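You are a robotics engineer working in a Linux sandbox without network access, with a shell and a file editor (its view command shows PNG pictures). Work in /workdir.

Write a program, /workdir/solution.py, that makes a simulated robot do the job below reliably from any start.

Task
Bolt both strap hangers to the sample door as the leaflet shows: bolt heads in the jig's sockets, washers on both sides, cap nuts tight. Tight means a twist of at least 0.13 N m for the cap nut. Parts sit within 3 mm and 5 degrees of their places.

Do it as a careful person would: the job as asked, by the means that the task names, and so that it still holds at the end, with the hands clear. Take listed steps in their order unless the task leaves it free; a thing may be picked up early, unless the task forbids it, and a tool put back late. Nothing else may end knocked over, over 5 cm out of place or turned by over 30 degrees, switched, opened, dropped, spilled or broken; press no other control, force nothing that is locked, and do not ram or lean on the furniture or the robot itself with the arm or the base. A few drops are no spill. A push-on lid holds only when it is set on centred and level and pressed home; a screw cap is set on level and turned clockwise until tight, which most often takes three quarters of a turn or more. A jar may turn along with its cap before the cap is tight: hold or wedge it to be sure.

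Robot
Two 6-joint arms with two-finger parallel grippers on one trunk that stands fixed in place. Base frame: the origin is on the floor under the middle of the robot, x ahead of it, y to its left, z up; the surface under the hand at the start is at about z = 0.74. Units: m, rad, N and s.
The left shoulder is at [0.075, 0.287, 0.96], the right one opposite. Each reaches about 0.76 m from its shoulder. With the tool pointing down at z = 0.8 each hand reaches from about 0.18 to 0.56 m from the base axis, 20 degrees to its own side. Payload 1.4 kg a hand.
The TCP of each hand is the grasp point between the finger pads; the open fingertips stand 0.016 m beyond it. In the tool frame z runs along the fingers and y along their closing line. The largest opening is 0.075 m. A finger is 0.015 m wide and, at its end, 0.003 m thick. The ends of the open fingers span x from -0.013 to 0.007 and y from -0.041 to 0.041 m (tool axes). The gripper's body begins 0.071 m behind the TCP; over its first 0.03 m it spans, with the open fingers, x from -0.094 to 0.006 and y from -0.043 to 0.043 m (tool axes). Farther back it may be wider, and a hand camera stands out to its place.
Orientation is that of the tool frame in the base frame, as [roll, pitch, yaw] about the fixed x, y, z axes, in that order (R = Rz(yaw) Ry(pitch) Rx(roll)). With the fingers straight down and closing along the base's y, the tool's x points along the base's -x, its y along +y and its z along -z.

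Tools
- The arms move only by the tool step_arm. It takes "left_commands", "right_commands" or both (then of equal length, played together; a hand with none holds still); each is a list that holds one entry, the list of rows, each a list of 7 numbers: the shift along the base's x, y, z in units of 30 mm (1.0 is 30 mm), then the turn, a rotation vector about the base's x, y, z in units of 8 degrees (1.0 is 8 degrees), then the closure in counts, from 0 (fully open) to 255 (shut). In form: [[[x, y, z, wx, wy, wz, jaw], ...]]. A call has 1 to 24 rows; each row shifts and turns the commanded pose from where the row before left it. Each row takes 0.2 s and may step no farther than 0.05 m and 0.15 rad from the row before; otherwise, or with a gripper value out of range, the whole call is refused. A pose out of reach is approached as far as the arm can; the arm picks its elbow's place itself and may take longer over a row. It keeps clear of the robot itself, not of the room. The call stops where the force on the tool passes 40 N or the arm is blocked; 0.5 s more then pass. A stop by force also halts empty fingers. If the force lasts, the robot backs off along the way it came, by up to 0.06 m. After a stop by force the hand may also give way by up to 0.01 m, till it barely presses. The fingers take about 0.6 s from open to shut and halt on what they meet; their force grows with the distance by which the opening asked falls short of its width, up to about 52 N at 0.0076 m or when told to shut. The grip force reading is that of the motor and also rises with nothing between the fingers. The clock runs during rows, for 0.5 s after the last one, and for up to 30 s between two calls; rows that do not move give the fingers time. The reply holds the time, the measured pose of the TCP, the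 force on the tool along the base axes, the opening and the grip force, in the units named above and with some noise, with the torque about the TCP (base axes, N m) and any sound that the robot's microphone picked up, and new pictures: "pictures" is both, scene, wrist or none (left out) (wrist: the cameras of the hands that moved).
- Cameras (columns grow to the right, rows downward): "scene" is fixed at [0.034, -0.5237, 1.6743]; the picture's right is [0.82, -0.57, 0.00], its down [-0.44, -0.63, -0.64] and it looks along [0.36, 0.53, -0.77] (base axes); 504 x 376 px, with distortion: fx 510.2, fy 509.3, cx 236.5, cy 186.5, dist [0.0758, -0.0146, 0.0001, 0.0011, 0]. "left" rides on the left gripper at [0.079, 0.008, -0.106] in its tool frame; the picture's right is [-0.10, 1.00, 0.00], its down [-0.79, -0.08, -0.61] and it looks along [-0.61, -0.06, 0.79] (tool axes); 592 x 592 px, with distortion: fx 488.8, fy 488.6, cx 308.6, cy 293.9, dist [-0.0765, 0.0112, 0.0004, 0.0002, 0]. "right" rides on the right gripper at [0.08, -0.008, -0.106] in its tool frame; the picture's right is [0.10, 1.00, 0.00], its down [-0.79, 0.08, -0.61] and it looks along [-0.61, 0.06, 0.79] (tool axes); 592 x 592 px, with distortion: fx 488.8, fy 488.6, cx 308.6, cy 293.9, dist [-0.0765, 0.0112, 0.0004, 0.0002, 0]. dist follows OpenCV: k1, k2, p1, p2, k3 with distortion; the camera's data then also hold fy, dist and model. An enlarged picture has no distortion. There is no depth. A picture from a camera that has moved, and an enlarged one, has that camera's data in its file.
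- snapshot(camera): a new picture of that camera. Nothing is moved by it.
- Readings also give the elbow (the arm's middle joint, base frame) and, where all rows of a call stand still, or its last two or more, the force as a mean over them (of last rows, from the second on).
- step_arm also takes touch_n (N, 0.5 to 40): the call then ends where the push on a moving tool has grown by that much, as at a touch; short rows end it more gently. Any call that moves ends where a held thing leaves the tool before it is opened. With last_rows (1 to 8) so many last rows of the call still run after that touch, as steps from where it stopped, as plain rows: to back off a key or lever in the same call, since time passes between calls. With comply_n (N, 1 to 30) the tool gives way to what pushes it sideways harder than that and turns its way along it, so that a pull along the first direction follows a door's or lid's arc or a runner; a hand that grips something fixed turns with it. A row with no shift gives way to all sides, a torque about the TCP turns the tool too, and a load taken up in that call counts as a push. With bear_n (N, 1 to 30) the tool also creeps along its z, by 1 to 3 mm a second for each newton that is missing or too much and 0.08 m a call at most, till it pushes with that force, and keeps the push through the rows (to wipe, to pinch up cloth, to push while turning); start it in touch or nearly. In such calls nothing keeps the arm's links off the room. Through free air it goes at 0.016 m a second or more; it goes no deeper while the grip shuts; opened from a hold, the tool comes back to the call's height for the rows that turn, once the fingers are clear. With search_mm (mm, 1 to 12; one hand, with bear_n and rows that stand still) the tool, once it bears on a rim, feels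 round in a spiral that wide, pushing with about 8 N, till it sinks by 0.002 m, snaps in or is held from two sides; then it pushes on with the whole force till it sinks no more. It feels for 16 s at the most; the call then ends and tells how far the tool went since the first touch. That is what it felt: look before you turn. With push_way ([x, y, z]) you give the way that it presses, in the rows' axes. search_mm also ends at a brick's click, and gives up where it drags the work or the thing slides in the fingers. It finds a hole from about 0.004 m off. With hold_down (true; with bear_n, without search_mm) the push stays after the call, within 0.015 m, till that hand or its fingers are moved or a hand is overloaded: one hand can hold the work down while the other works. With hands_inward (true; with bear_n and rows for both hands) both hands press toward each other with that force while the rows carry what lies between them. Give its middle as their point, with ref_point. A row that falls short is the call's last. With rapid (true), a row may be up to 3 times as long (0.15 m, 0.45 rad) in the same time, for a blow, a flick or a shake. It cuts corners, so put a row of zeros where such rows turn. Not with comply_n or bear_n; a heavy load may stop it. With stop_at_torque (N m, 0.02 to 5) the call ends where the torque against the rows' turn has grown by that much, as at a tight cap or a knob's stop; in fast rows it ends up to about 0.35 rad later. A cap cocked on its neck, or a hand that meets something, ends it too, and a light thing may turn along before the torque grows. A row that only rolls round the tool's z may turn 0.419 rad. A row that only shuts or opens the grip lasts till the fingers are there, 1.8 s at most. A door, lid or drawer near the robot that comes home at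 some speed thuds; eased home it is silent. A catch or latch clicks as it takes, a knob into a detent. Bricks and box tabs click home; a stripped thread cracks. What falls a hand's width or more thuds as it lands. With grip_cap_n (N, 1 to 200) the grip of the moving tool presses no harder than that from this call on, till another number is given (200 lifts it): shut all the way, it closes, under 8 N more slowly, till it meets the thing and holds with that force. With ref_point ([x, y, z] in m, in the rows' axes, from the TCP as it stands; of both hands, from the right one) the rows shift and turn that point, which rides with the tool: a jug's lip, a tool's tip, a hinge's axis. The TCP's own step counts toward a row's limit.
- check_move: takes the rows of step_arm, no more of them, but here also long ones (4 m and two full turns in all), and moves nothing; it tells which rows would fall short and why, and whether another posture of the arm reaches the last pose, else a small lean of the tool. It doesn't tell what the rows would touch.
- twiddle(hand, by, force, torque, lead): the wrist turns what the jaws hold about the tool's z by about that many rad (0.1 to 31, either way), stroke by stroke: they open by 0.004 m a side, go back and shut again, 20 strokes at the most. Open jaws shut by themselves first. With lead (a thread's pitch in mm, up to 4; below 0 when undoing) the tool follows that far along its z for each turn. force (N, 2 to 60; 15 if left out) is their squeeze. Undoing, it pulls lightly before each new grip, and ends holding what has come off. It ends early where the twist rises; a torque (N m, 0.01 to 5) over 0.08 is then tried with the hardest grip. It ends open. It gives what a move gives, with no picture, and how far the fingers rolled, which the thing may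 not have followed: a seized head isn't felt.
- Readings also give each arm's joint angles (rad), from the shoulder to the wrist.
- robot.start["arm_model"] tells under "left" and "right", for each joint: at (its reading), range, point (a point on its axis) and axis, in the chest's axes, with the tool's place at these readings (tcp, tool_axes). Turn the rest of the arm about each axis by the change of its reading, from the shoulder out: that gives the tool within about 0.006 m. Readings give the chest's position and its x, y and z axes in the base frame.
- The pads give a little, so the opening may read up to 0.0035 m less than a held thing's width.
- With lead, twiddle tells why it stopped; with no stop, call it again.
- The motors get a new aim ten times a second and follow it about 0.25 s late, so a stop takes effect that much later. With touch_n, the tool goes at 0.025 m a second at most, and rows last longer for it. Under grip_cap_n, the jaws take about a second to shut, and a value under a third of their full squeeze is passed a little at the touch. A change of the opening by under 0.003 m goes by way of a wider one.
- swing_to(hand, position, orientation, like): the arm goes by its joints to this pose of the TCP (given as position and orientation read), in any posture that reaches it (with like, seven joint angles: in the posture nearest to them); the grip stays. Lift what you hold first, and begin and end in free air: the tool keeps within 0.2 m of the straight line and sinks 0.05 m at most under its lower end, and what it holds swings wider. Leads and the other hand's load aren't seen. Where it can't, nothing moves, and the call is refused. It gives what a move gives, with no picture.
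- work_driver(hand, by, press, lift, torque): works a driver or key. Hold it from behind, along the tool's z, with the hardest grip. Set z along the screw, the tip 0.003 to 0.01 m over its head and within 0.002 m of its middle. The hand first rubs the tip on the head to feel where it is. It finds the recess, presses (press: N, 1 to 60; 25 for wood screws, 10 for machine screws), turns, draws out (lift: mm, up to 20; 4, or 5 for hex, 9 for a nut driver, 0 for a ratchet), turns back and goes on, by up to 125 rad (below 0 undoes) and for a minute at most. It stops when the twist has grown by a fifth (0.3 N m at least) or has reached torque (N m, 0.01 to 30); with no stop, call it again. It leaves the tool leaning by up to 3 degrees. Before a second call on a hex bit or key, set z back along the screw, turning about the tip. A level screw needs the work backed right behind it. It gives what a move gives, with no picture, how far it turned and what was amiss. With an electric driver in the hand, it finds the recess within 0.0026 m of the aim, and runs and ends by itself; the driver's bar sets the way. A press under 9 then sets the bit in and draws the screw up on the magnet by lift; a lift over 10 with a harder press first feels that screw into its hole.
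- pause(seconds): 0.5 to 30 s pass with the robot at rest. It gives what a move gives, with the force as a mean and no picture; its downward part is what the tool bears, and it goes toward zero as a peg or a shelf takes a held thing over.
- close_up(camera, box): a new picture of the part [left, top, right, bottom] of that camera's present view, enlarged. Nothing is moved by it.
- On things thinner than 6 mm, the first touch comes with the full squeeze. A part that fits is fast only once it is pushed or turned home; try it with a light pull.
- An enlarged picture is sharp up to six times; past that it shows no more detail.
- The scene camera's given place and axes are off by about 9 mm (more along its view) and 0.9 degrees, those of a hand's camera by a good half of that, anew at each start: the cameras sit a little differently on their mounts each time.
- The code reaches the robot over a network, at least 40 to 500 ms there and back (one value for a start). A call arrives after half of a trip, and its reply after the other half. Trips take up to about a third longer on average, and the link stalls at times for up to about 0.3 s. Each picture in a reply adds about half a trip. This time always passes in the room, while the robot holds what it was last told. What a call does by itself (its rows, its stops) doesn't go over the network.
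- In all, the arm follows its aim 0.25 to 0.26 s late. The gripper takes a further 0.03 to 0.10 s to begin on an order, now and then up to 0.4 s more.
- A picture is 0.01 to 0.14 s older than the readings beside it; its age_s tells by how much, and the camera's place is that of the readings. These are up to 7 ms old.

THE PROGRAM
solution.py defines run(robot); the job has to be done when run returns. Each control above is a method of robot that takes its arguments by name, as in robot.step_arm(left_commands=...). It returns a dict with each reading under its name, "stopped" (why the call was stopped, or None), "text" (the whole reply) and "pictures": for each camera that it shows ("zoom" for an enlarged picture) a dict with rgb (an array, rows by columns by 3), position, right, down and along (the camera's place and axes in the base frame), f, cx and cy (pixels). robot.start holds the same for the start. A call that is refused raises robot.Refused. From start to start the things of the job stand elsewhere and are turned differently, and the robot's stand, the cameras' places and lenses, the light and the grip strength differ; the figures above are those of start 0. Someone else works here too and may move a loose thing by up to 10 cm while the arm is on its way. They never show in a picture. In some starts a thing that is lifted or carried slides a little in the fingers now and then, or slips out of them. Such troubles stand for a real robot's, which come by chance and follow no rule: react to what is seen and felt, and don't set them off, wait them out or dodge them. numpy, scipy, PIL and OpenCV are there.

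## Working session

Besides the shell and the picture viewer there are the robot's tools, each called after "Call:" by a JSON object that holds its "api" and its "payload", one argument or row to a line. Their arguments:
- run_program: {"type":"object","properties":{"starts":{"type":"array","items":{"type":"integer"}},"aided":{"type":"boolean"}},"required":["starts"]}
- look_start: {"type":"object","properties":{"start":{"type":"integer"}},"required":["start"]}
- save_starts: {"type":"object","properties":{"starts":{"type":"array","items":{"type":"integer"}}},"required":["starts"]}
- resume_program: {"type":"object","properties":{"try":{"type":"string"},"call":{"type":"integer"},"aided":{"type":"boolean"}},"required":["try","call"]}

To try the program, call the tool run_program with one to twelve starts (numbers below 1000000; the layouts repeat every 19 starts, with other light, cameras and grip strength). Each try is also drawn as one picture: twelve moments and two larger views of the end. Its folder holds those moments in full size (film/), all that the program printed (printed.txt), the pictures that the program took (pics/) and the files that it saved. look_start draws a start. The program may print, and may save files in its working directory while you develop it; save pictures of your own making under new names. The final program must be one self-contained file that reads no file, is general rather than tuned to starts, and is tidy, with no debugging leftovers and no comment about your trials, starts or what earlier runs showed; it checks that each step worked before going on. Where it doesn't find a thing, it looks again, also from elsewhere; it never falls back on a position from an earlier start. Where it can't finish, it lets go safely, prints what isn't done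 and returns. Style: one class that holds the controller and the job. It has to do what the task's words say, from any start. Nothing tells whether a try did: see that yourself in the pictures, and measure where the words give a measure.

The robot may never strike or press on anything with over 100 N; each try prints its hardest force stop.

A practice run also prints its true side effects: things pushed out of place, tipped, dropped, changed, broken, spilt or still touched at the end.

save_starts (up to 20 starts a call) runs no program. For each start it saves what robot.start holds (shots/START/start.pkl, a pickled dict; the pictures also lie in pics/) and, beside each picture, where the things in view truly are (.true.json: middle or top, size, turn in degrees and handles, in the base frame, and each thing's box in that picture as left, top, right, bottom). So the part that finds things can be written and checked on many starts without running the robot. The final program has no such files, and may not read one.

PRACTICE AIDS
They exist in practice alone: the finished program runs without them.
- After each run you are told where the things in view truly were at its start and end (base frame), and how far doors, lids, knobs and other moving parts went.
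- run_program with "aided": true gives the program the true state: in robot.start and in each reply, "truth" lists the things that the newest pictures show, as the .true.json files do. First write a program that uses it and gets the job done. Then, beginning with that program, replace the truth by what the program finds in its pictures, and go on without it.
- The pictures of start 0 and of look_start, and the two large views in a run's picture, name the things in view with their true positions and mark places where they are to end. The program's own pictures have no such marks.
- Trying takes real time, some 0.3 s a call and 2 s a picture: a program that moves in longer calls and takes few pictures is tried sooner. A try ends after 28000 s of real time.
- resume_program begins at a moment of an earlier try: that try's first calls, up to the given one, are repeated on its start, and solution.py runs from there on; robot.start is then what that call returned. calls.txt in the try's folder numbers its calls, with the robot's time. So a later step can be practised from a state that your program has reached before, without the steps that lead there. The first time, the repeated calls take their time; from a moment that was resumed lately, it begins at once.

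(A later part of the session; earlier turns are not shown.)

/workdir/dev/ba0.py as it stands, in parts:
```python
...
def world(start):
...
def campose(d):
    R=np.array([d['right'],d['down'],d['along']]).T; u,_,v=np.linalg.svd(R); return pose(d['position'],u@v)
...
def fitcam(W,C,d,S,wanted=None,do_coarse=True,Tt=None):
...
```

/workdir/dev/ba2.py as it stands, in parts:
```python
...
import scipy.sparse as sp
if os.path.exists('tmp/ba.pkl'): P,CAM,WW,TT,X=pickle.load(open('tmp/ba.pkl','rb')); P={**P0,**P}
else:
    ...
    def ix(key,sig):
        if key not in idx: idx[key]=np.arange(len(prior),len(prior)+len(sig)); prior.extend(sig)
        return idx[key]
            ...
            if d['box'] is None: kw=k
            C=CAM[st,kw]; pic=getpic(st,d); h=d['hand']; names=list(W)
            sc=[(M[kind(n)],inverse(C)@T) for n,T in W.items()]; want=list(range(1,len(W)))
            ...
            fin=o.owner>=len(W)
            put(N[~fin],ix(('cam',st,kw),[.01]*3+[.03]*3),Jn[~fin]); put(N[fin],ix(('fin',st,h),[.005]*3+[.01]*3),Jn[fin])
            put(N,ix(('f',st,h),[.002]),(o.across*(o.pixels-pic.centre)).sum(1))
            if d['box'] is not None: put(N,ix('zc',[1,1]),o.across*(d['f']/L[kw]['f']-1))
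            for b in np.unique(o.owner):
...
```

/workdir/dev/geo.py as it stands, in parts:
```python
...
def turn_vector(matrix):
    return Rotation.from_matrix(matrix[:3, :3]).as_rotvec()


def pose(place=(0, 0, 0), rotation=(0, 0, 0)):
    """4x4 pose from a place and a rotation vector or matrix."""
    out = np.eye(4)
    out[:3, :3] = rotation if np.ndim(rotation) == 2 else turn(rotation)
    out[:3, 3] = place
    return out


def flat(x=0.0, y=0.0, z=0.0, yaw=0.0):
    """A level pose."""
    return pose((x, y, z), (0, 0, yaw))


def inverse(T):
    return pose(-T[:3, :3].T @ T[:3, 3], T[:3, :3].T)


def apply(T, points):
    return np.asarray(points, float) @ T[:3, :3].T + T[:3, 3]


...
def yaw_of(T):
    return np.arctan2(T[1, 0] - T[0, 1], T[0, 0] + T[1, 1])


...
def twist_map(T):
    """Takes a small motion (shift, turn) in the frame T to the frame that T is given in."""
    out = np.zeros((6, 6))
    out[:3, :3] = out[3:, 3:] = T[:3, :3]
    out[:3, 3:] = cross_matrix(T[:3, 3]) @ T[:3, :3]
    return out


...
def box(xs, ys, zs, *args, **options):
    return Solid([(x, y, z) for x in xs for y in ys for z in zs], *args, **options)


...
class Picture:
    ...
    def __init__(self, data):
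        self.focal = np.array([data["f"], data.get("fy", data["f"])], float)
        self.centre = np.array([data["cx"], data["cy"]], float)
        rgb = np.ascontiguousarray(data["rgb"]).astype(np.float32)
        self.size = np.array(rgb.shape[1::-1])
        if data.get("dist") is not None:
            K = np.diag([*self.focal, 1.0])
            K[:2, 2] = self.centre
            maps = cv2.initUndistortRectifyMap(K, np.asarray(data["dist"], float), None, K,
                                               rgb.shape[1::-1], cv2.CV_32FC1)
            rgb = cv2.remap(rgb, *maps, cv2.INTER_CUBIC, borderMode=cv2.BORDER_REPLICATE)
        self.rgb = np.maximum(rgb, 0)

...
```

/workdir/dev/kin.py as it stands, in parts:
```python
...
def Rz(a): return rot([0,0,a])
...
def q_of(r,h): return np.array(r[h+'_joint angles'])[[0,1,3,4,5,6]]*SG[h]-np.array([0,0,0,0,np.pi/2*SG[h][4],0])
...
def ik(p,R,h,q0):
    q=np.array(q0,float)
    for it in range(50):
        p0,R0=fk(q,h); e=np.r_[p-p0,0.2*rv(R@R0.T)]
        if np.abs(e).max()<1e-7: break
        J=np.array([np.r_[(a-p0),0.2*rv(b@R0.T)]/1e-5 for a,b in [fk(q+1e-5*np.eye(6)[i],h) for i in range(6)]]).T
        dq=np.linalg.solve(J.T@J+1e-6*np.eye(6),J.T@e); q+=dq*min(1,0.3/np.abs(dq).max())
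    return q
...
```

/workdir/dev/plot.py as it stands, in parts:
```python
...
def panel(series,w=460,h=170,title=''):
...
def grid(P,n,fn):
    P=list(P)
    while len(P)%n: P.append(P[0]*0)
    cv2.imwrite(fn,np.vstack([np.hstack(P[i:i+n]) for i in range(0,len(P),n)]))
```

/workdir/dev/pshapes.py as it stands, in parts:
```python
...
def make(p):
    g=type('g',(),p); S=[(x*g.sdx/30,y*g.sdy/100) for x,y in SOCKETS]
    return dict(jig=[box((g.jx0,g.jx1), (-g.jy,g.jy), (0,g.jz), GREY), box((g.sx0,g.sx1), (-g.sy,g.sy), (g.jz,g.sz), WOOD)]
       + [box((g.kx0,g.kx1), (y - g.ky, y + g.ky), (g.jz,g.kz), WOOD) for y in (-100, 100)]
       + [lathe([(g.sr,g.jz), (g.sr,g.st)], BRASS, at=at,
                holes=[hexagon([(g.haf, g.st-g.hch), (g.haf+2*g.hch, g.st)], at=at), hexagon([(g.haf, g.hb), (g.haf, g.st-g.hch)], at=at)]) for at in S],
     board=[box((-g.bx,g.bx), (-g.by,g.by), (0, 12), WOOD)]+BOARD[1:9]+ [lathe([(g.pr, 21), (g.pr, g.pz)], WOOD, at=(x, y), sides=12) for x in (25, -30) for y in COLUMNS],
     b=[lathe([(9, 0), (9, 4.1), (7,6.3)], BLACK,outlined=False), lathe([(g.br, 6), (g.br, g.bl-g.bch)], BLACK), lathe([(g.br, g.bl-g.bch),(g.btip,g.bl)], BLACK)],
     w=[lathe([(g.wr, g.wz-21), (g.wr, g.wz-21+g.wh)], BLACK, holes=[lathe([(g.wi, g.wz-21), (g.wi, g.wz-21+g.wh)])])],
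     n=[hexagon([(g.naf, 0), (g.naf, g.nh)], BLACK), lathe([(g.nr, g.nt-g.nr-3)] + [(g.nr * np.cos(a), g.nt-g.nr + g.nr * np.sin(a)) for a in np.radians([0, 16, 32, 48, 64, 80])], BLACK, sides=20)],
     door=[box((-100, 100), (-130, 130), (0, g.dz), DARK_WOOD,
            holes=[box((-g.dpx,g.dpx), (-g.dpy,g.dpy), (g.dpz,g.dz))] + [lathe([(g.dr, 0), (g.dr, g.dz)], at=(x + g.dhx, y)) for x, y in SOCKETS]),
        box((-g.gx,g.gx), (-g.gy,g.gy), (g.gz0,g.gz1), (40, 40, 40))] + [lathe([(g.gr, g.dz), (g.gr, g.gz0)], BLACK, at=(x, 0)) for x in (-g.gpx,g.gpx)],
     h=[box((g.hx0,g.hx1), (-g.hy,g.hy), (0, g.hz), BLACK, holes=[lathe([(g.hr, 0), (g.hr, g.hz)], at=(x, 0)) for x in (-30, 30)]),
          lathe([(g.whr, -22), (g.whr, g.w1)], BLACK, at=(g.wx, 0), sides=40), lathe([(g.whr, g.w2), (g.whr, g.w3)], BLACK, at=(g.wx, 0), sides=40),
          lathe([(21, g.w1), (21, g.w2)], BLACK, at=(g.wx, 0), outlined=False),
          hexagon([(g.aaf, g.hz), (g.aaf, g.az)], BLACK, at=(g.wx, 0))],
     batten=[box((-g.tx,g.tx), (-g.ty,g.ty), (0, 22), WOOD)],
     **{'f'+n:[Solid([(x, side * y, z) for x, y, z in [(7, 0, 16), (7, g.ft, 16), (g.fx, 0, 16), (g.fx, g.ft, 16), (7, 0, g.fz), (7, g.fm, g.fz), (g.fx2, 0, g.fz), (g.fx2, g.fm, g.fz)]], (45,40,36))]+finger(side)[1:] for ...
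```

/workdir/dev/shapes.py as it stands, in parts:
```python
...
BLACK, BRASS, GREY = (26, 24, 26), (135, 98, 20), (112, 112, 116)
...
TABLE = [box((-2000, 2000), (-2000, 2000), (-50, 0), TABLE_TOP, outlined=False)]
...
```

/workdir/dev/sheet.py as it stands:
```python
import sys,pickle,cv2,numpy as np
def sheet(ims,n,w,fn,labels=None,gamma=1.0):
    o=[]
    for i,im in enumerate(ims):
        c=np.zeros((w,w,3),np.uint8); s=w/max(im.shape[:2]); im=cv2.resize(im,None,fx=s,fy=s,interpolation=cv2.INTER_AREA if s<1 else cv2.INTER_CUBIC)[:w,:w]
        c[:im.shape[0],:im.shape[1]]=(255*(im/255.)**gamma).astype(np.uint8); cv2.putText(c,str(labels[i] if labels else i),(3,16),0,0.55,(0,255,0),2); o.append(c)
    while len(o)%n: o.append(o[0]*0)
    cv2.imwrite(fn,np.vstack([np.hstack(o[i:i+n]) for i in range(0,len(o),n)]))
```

View /workdir/tmp/a.png

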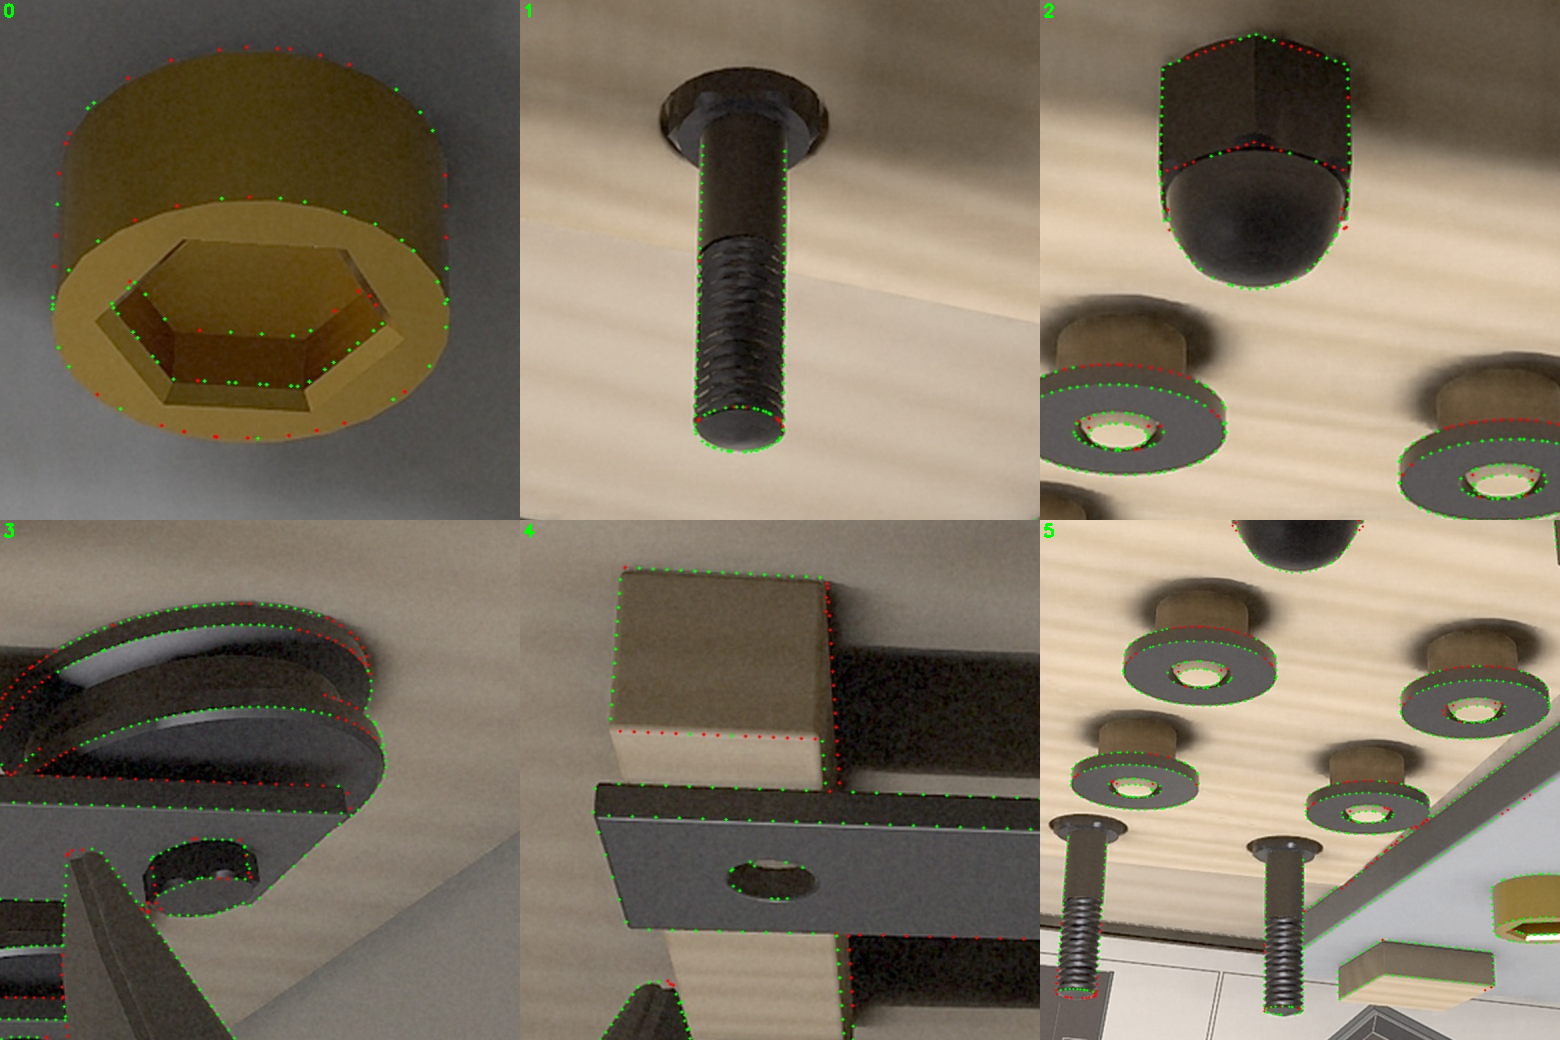

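```bash
cd /workdir && export OMP_NUM_THREADS=1 OPENBLAS_NUM_THREADS=1 && sed -i 's/self.centre = np.array(\[data\["cx"\], data\["cy"\]\], float)/self.centre = np.array([data["cx"], data["cy"]], float) - 0.5/' dev/geo.py && python3 - <<'EOF'
import sys; sys.path.insert(0,'dev')
from ba0 import *
L=pickle.load(open(f'runs/008_start7/log.pkl','rb'))
for k in (11,15,17,23,27,29,39,42):
    T=inverse(campose(L[k]))@campose(L[k-1]); p=apply(T,[0,0,.16]); print(k,p[:2]/p[2]*489,L[k-1]['age_s'],L[k]['age_s'])
P,CAM,WW,TT,X=pickle.load(open('tmp/ba.pkl','rb')); pickle.dump((P,CAM,WW,TT,{}),open('tmp/ba.pkl','wb'))
s=open('dev/ba2.py').read()
s=s.replace("C=CAM[st,kw]; pic","kc=kw if d['hand']=='scene' else k; C=CAM[st,kc]; pic").replace("('cam',st,kw)","('cam',st,kc)").replace("ix('zc',[1,1])","ix('zc',[1e-4,1e-4])")
open('dev/ba2.py','w').write(s)
s=open('dev/pshapes.py').read()
s=s.replace("ft=2.5","jk=1,ft=2.5").replace("box((g.jx0,g.jx1), (-g.jy,g.jy), (0,g.jz), GREY)","box((g.jx0,g.jx1), (-g.jy,g.jy), (0,g.jz-g.jk+1), GREY)")
open('dev/pshapes.py','w').write(s)
EOF
rm tmp/dP.pkl; python3 dev/ba2.py 4,2,1.5,1 jx1=135 bch=1.5 bl=43.7 btip=2
```

```text
11 [ 0.241 -0.534] 0.037 0.021
15 [-0.215 -0.606] 0.051 0.034
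17 [0.102 0.446] 0.024 0.041
23 [-1.327  1.689] 0.025 0.041
27 [-0.218 -0.462] 0.018 0.045
29 [-0.138 -1.619] 0.048 0.022
39 [-0.371 -0.865] 0.042 0.049
42 [-0.126 -0.092] 0.042 0.026
4.0 inl 0.858 rms 0.634
2.0 inl 0.816 rms 0.411
1.5 inl 0.815 rms 0.406
1.0 inl 0.812 rms 0.400
{'jx0': -144.8, 'jx1': 137.11, 'jy': 134.74, 'jz': 11.97, 'sx0': -134.86, 'sx1': -115.26, 'sy': 119.85, 'sz': 16.02, 'kx0': 92.5, 'kx1': 127.94, 'ky': 17.76, 'kz': 22.04, 'sr': 12.39, 'st': 22.89, 'haf': 15.13, 'hch': 1.04, 'hb': 17.91, 'sdx': 30.01, 'sdy': 100.07, 'bx': 110.12, 'by': 94.96, 'pr': 3.49, 'pz': 23.98, 'br': 4.45, 'btip': -0.17, 'bch': 1.31, 'bh': 6.0, 'bcol': 7.0, 'bl': 43.97, 'wr': 12.44, 'wh': 2.49, 'wi': 5.26, 'wz': 20.95, 'naf': 17.3, 'nh': 11.58, 'nr': 8.01, 'nt': 20.39, 'dz': 27.47, 'dpx': 50.05, 'dpy': 69.96, 'dpz': 17.5, 'dr': 5.66, 'dhx': 45.18, 'gx': 79.3, 'gy': 6.14, 'gz0': 47.82, 'gz1': 59.46, 'gr': 5.78, 'gpx': 68.1, 'hx0': -50.02, 'hx1': 126.08, 'hy': 16.16, 'hz': 4.34, 'hr': 5.55, 'wx': 110.3, 'whr': 27.88, 'w1': -18.52, 'w2': -8.49, 'w3': -5.49, 'aaf': 13.36, 'az': 10.63, 'tx': 11.87, 'ty': 68.89, 'jk': 2.12, 'ft': 2.67, 'fm': 7.66, 'fz': -11.92, 'fx': -5.53, 'fx2': -26.42}
{('f', 7, 'scene'): array([0.78]), 'zc': array([-0., -0.]), ('f', 7, 'right'): array([-0.97]), ('f', 7, 'left'): array([-0.14]), ('f', 12, 'scene'): array([-2.08]), ('f', 12, 'right'): array([-1.38]), ('f', 12, 'left'): array([0.14])}
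```

```bash
cd /workdir && export OMP_NUM_THREADS=1 OPENBLAS_NUM_THREADS=1
cat > dev/ba3.py <<'EOF'
from ba0 import *
from pshapes import *
import kin
P,CAM,WW,TT,X=pickle.load(open('tmp/ba.pkl','rb')); P['btip']=.3; M=make(P); M['table']=TABLE
kind=lambda n:n.rstrip('0123456789')
OUT=[]
for st in WW:
    W={n:(M[kind(n)],T) for n,T in WW[st].items()}; print(WW[st]['jig'][:3,3]*1000,yaw_of(WW[st]['jig'])/DEG)
    s0=pickle.load(open(f'shots/{st}/start.pkl','rb')); mount={}
    for h in ('left','right'):
        am=s0['arm_model'][h]; mount[h]=inverse(pose(np.array(am['tcp'])+[0,0,.96],np.array(am['tool_axes']).T))@campose(s0['pictures'][h])
        E=inverse(TT[st,h]); print(h,'mount',mount[h][:3,3]*1000,'fit',E[:3,3]*1000,turn_vector(inverse(mount[h])@E)/DEG)
    for k,d in enumerate(pickle.load(open(f'runs/008_start{st}/log.pkl','rb'))):
        h=d['hand']
        if h=='scene': continue
        C,pic,o,w,e,H=fitcam(W,CAM[st,k],d,np.diag([.001]*3+[.004]*3)**2,do_coarse=False,Tt=TT[st,h])
        T=campose(d)@inverse(mount[h]); q=kin.ik(T[:3,3],T[:3,:3],h,d['q'])
        OUT.append(dict(st=st,k=k,h=h,C=C,H=H/10,q=q,qc=d['qc'],mount=mount[h],zoom=d['box'] is not None,Cr=campose(d),Tt=TT[st,h]))
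pickle.dump(OUT,open('tmp/poses.pkl','wb'))
EOF
python3 dev/ba3.py
cat > dev/ba4.py <<'EOF'
from ba0 import *
from scipy.optimize import least_squares
O=pickle.load(open('tmp/poses.pkl','rb'))
AX=np.eye(3)[[2,1,1,1,0,2]]; LK=np.array([[.02,0,0],[0,0,.264],[-.06,0,.245],[0,0,.074],[0,0,0],[.044,0,.1663]])
def chain(q,h,e=None):
    T=pose((.06,.3 if h=='left' else -.3,.96)); F=[]
    for i in range(6):
        if e is not None: T=T@pose(e[i,:3],e[i,3:])
        T=T@pose(rotation=AX[i]*q[i]); F.append(T); T=T@pose(LK[i])
    return T,F
def grav(q,h):
    T,F=chain(q,h); ms=[(1,1.4,(0,0,.13)),(2,1.0,(-.05,0,.12)),(3,.45,(0,0,.06)),(4,.35,(0,0,.01)),(5,.65,(0.01,0,.07))]
    return np.array([sum(np.cross(apply(F[j],c)-F[i][:3,3],[0,0,-9.81*m])@(F[i][:3,:3]@AX[i]) for j,m,c in ms if j>=i) for i in range(6)])
for name,use in [('offsets',''),('+sag','s'),('+backlash','sb'),('+scale','sbg'),('+geom','sbe')]:
  print(name)
  for st in (7,12):
    for h in ('left','right'):
        D=[o for o in O if o['st']==st and o['h']==h]
        for o in D: o['g']=grav(o['q'],h); o['L']=np.linalg.cholesky(np.linalg.inv(np.linalg.inv(o['H']+np.eye(6))+np.diag([2e-4]*3+[1e-3]*3)**2)).T; o['s']=np.clip((o['qc']-o['q'])/.004,-1,1)
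        sig=np.r_[[.03]*6,[.005]*3,[.01]*3,[.003]*3,[.005]*3]; sl={}
        for c,s in (('s',[.003]*3+[.02]*3),('b',[.01]*6),('g',[.03]*6),('e',([.003]*3+[.01]*3)*6)):
            if c in use: sl[c]=slice(len(sig),len(sig)+len(s)); sig=np.r_[sig,s]
        def err(x,o):
            q=o['q']+x[:6]
            if 's' in sl: q=q+x[sl['s']]*o['g']
            if 'b' in sl: q=q-x[sl['b']]*o['s']
            if 'g' in sl: q=q+x[sl['g']]*(o['q']-D[0]['q'])
            C=pose((.06,0,.96))@pose(x[12:15],x[15:18])@pose((-.06,0,-.96))@chain(q,h,x[sl['e']].reshape(6,6) if 'e' in sl else None)[0]@o['mount']@pose(x[6:9],x[9:12])
            E=inverse(C)@o['C']; return np.r_[E[:3,3],turn_vector(E)]
        s=least_squares(lambda z:np.concatenate([z]+[o['L']@err(z*sig,o) for o in D]),np.zeros(len(sig)),loss='soft_l1',f_scale=3,max_nfev=12); x=s.x*sig
        E=np.array([err(x,o) for o in D]); E[:,:3]+=np.cross(E[:,3:],[0,0,.14])
        print(st,h,'cost %.0f'%s.cost,'med',(np.median(np.abs(E),0)*1480).round(1),'off',(x[:6]*1000).round(0),*[(c,(x[sl[c]]*1000).round(1).tolist()) for c in use if c!='e' and name not in('+geom',)], 'base',(x[12:18]*1000).round(0))
EOF
python3 dev/ba4.py
```

```text
[563.0668  54.8145 740.0004] 0.011806265448655468
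left mount [  79.6113    7.8014 -106.5547] fit [  89.2046   12.6023 -111.527 ] [-0.3922 -0.1704 -0.1222]
right mount [  78.9645   -7.5776 -106.0344] fit [  78.828   -14.1938 -108.1014] [ 0.0009  0.5071 -0.1934]
[563.0582  54.9746 740.0004] -0.002230500246045039
left mount [  79.4107    7.3955 -106.4   ] fit [ 79.8106   4.2255 -99.4154] [0.4947 0.0949 0.2637]
right mount [  78.5689   -7.371  -105.9751] fit [  82.0315   -2.616  -105.8205] [ 0.2137  0.0241 -0.0539]
offsets
7 left cost 180 med [1.3 0.5 0.9 3.7 2.2 1.8] off [ -2.   7.  17.  27. -32. -50.] base [ 10.   1.   0.  -4. -11.  -8.]
7 right cost 332 med [1.2 0.9 0.8 3.7 2.9 4.5] off [-15.  15.  -4.  58. -40. -27.] base [  8.  -3.  -4.  -3. -11.   5.]
12 left cost 145 med [1.2 0.3 0.8 2.8 2.7 1.7] off [  8.  10.   8. -31.  29. -34.] base [ -3.   2.  -0.   4. -13.   3.]
12 right cost 256 med [1.2 0.5 0.6 2.8 2.2 3.5] off [  8.  19.   1.   1.  15. -30.] base [ -2.   1.   0.  -1. -15.  -1.]
+sag
7 left cost 223 med [1.8 0.3 0.5 2.2 2.7 1.5] off [ -6.  -4.   6.  27. -32. -52.] ('s', [0.0, 0.5, 0.6, 9.6, 1.6, -0.0]) base [ 7.  1.  1. -2. -6. -6.]
7 right cost 272 med [1.3 0.8 0.8 2.5 2.5 2.8] off [-17.  -8.  16.  56. -39. -29.] ('s', [-0.0, 1.4, -4.2, 13.1, 7.1, 0.0]) base [ 7. -4. -3. -1. -8.  6.]
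12 left cost 104 med [0.9 0.3 0.5 1.5 2.7 1.9] off [  7.  -9.  21. -30.  28. -35.] ('s', [0.0, 0.9, -1.8, 9.4, -19.7, 0.1]) base [ -3.   2.  -2.   5. -13.   3.]
12 right cost 210 med [1.4 0.7 0.6 2.3 2.6 2.5] off [  8.  -0.  19.   4.  17. -31.] ('s', [-0.0, 1.5, -3.9, 9.1, 10.6, 0.1]) base [ -2.   1.  -0.   3. -16.  -2.]
+backlash
7 left cost 46 med [0.5 0.2 0.2 1.3 1.  0.9] off [ -6.  -6.  11.  32. -38. -52.] ('s', [-0.0, 1.0, 0.2, 12.5, 11.2, -0.3]) ('b', [2.8, 1.8, 0.6, 0.5, 1.5, 0.9]) base [  9.   1.   0.  -5. -11.  -6.]
7 right cost 97 med [0.4 0.5 0.4 1.9 1.9 2. ] off [-20.  -5.   3.  51. -43. -29.] ('s', [0.0, 1.0, -0.2, 9.2, 10.8, 0.0]) ('b', [2.9, 2.1, 0.4, 0.9, 1.1, 1.2]) base [10. -3. -3. -1. -7.  7.]
12 left cost 39 med [0.6 0.2 0.3 1.2 0.7 1.2] off [  6.   1.  10. -28.  25. -35.] ('s', [-0.0, 0.7, -1.5, 10.1, 15.8, -0.4]) ('b', [2.5, 1.0, 0.5, 0.6, 0.9, 1.0]) base [ -5.   2.  -1.   4. -13.   4.]
12 right cost 82 med [0.6 0.2 0.3 1.4 1.4 1.3] off [  6.   7.   6.   2.  13. -32.] ('s', [-0.0, 1.0, -1.1, 5.4, 28.6, -0.2]) ('b', [3.3, 1.2, 0.3, 0.9, 2.0, 1.4]) base [ -1.   1.  -0.   2. -17.  -1.]
+scale
7 left cost 237 med [0.8 0.6 0.6 3.1 2.4 6. ] off [-10.  -1.  -4.  25. -32. -50.] ('s', [-0.0, 0.6, 0.1, 4.0, 1.5, -0.0]) ('b', [2.7, 0.4, 0.3, 0.4, 2.2, -0.5]) ('g', [-14.8, 4.6, -0.2, -8.7, -8.2, -4.4]) base [ 3.  2.  1. -1. -3. -2.]
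7 right cost 242 med [0.6 0.7 0.5 4.1 3.3 4.1] off [-20.   8. -11.  45. -40. -35.] ('s', [-0.0, 0.5, -0.8, 6.1, 1.1, 0.0]) ('b', [2.5, 1.9, 0.7, 0.7, -0.0, 1.1]) ('g', [-11.0, 2.8, 0.2, -3.9, -7.2, -4.8]) base [ 4. -2.  1. -0. -1.  3.]
12 left cost 36 med [0.6 0.2 0.3 0.9 1.1 1. ] off [  7.   2.   7. -27.  25. -34.] ('s', [-0.0, -0.1, -0.3, 1.7, 4.3, -0.4]) ('b', [2.7, 1.0, 0.4, 0.8, 0.8, 0.8]) ('g', [1.6, 6.0, -3.7, -8.4, -8.3, -0.9]) base [ -4.   2.  -1.   4. -12.   3.]
12 right cost 78 med [0.7 0.2 0.3 1.1 1.5 1.2] off [  5.   7.   9.   3.  13. -32.] ('s', [-0.0, 0.6, -0.9, 3.0, -1.3, -0.5]) ('b', [3.4, 1.3, 0.3, 0.8, 1.9, 1.3]) ('g', [3.2, 2.9, -1.5, -2.5, -15.1, 0.5]) base [ -0.   1.  -0.   3. -17.  -0.]
+geom
7 left cost 69 med [0.5 0.5 0.3 1.9 2.5 1.2] off [ -3.   4.  10.  20. -28. -45.] base [ 5.  0.  0. -1. -3. -5.]
7 right cost 68 med [0.3 0.3 0.3 1.6 1.8 1.3] off [ -9.  -3.  10.  40. -37. -27.] base [ 5. -1. -1.  0. -2.  3.]
12 left cost 31 med [0.5 0.2 0.3 1.2 1.2 1.1] off [ 13.   2.   6. -19.  20. -32.] base [-3.  1.  0.  1. -3.  3.]
12 right cost 74 med [0.6 0.2 0.3 1.4 2.  1.5] off [  4.   6.   8.   4.  10. -27.] base [-1.  1. -0.  1. -4. -0.]
```

```bash
cd /workdir && export OMP_NUM_THREADS=1 OPENBLAS_NUM_THREADS=1 && cat > dev/hyst.py <<'EOF'
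from ba0 import *
from pshapes import *
from plot import *
import kin,glob
P,CAM,WW,TT,X=pickle.load(open('tmp/ba.pkl','rb')); P['btip']=.3; M=make(P); M['table']=TABLE
kind=lambda n:n.rstrip('0123456789'); PP=[]
for st in (1,2,3):
    W={n:(M[kind(n)],T) for n,(s,T) in world(st).items()}; W['jig']=(M['jig'],flat(.56306,.0549,.74))
    L=pickle.load(open(f'runs/006_start{st}/log.pkl','rb')); LS=[L[i-1] for i,l in enumerate(L) if l['tag']=='snap']
    s0=pickle.load(open(f'shots/{st}/start.pkl','rb')); h='right'
    am=s0['arm_model'][h]; mount=inverse(pose(np.array(am['tcp'])+[0,0,.96],np.array(am['tool_axes']).T))@campose(s0['pictures'][h])
    F=sorted(glob.glob(f'runs/006_start{st}/pics/*_right.png'))[-20:]; corr=None; R=[]
    for f,l in zip(F,LS):
        d=json.load(open(f[:-3]+'json')); d['rgb']=cv2.imread(f)[:,:,::-1]; T=campose(d)@inverse(mount); d['tcp']=(T[:3,3],T[:3,:3]); d['gap']=l['right_finger_gap']
        A=twist_map(pose((0,0,.13))); first=corr is None
        S=A@np.diag([.006 if first else .002]*3+[.04 if first else .005]*3)**2@A.T
        C,pic,o,w,e,H=fitcam(W,campose(d)@(np.eye(4) if first else corr),d,S)
        if first: corr=inverse(campose(d))@C
        T2=C@inverse(corr)@inverse(mount); q=kin.ik(T[:3,3],T[:3,:3],h,kin.q_of(l,h))
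        R.append(np.r_[q,kin.Rz(q[0]).T@(T2[:3,3]-T[:3,3]),kin.Rz(q[0]).T@turn_vector(T2@inverse(T)),l['qs'][h][-1]-q])
    R=np.array(R)*1000
    PP+=[panel([R[:,6],R[:,7],R[:,8]],title='true-read mm radial b, lateral r, z g',h=240),panel([R[:,9],R[:,10],R[:,11]],title='rot mrad',h=240),panel([R[:,i]-R[0,i] for i in range(6)],title='q',h=240)]
grid(PP,3,'tmp/a.png')
EOF
python3 dev/hyst.py
```

```text
(no output)
```

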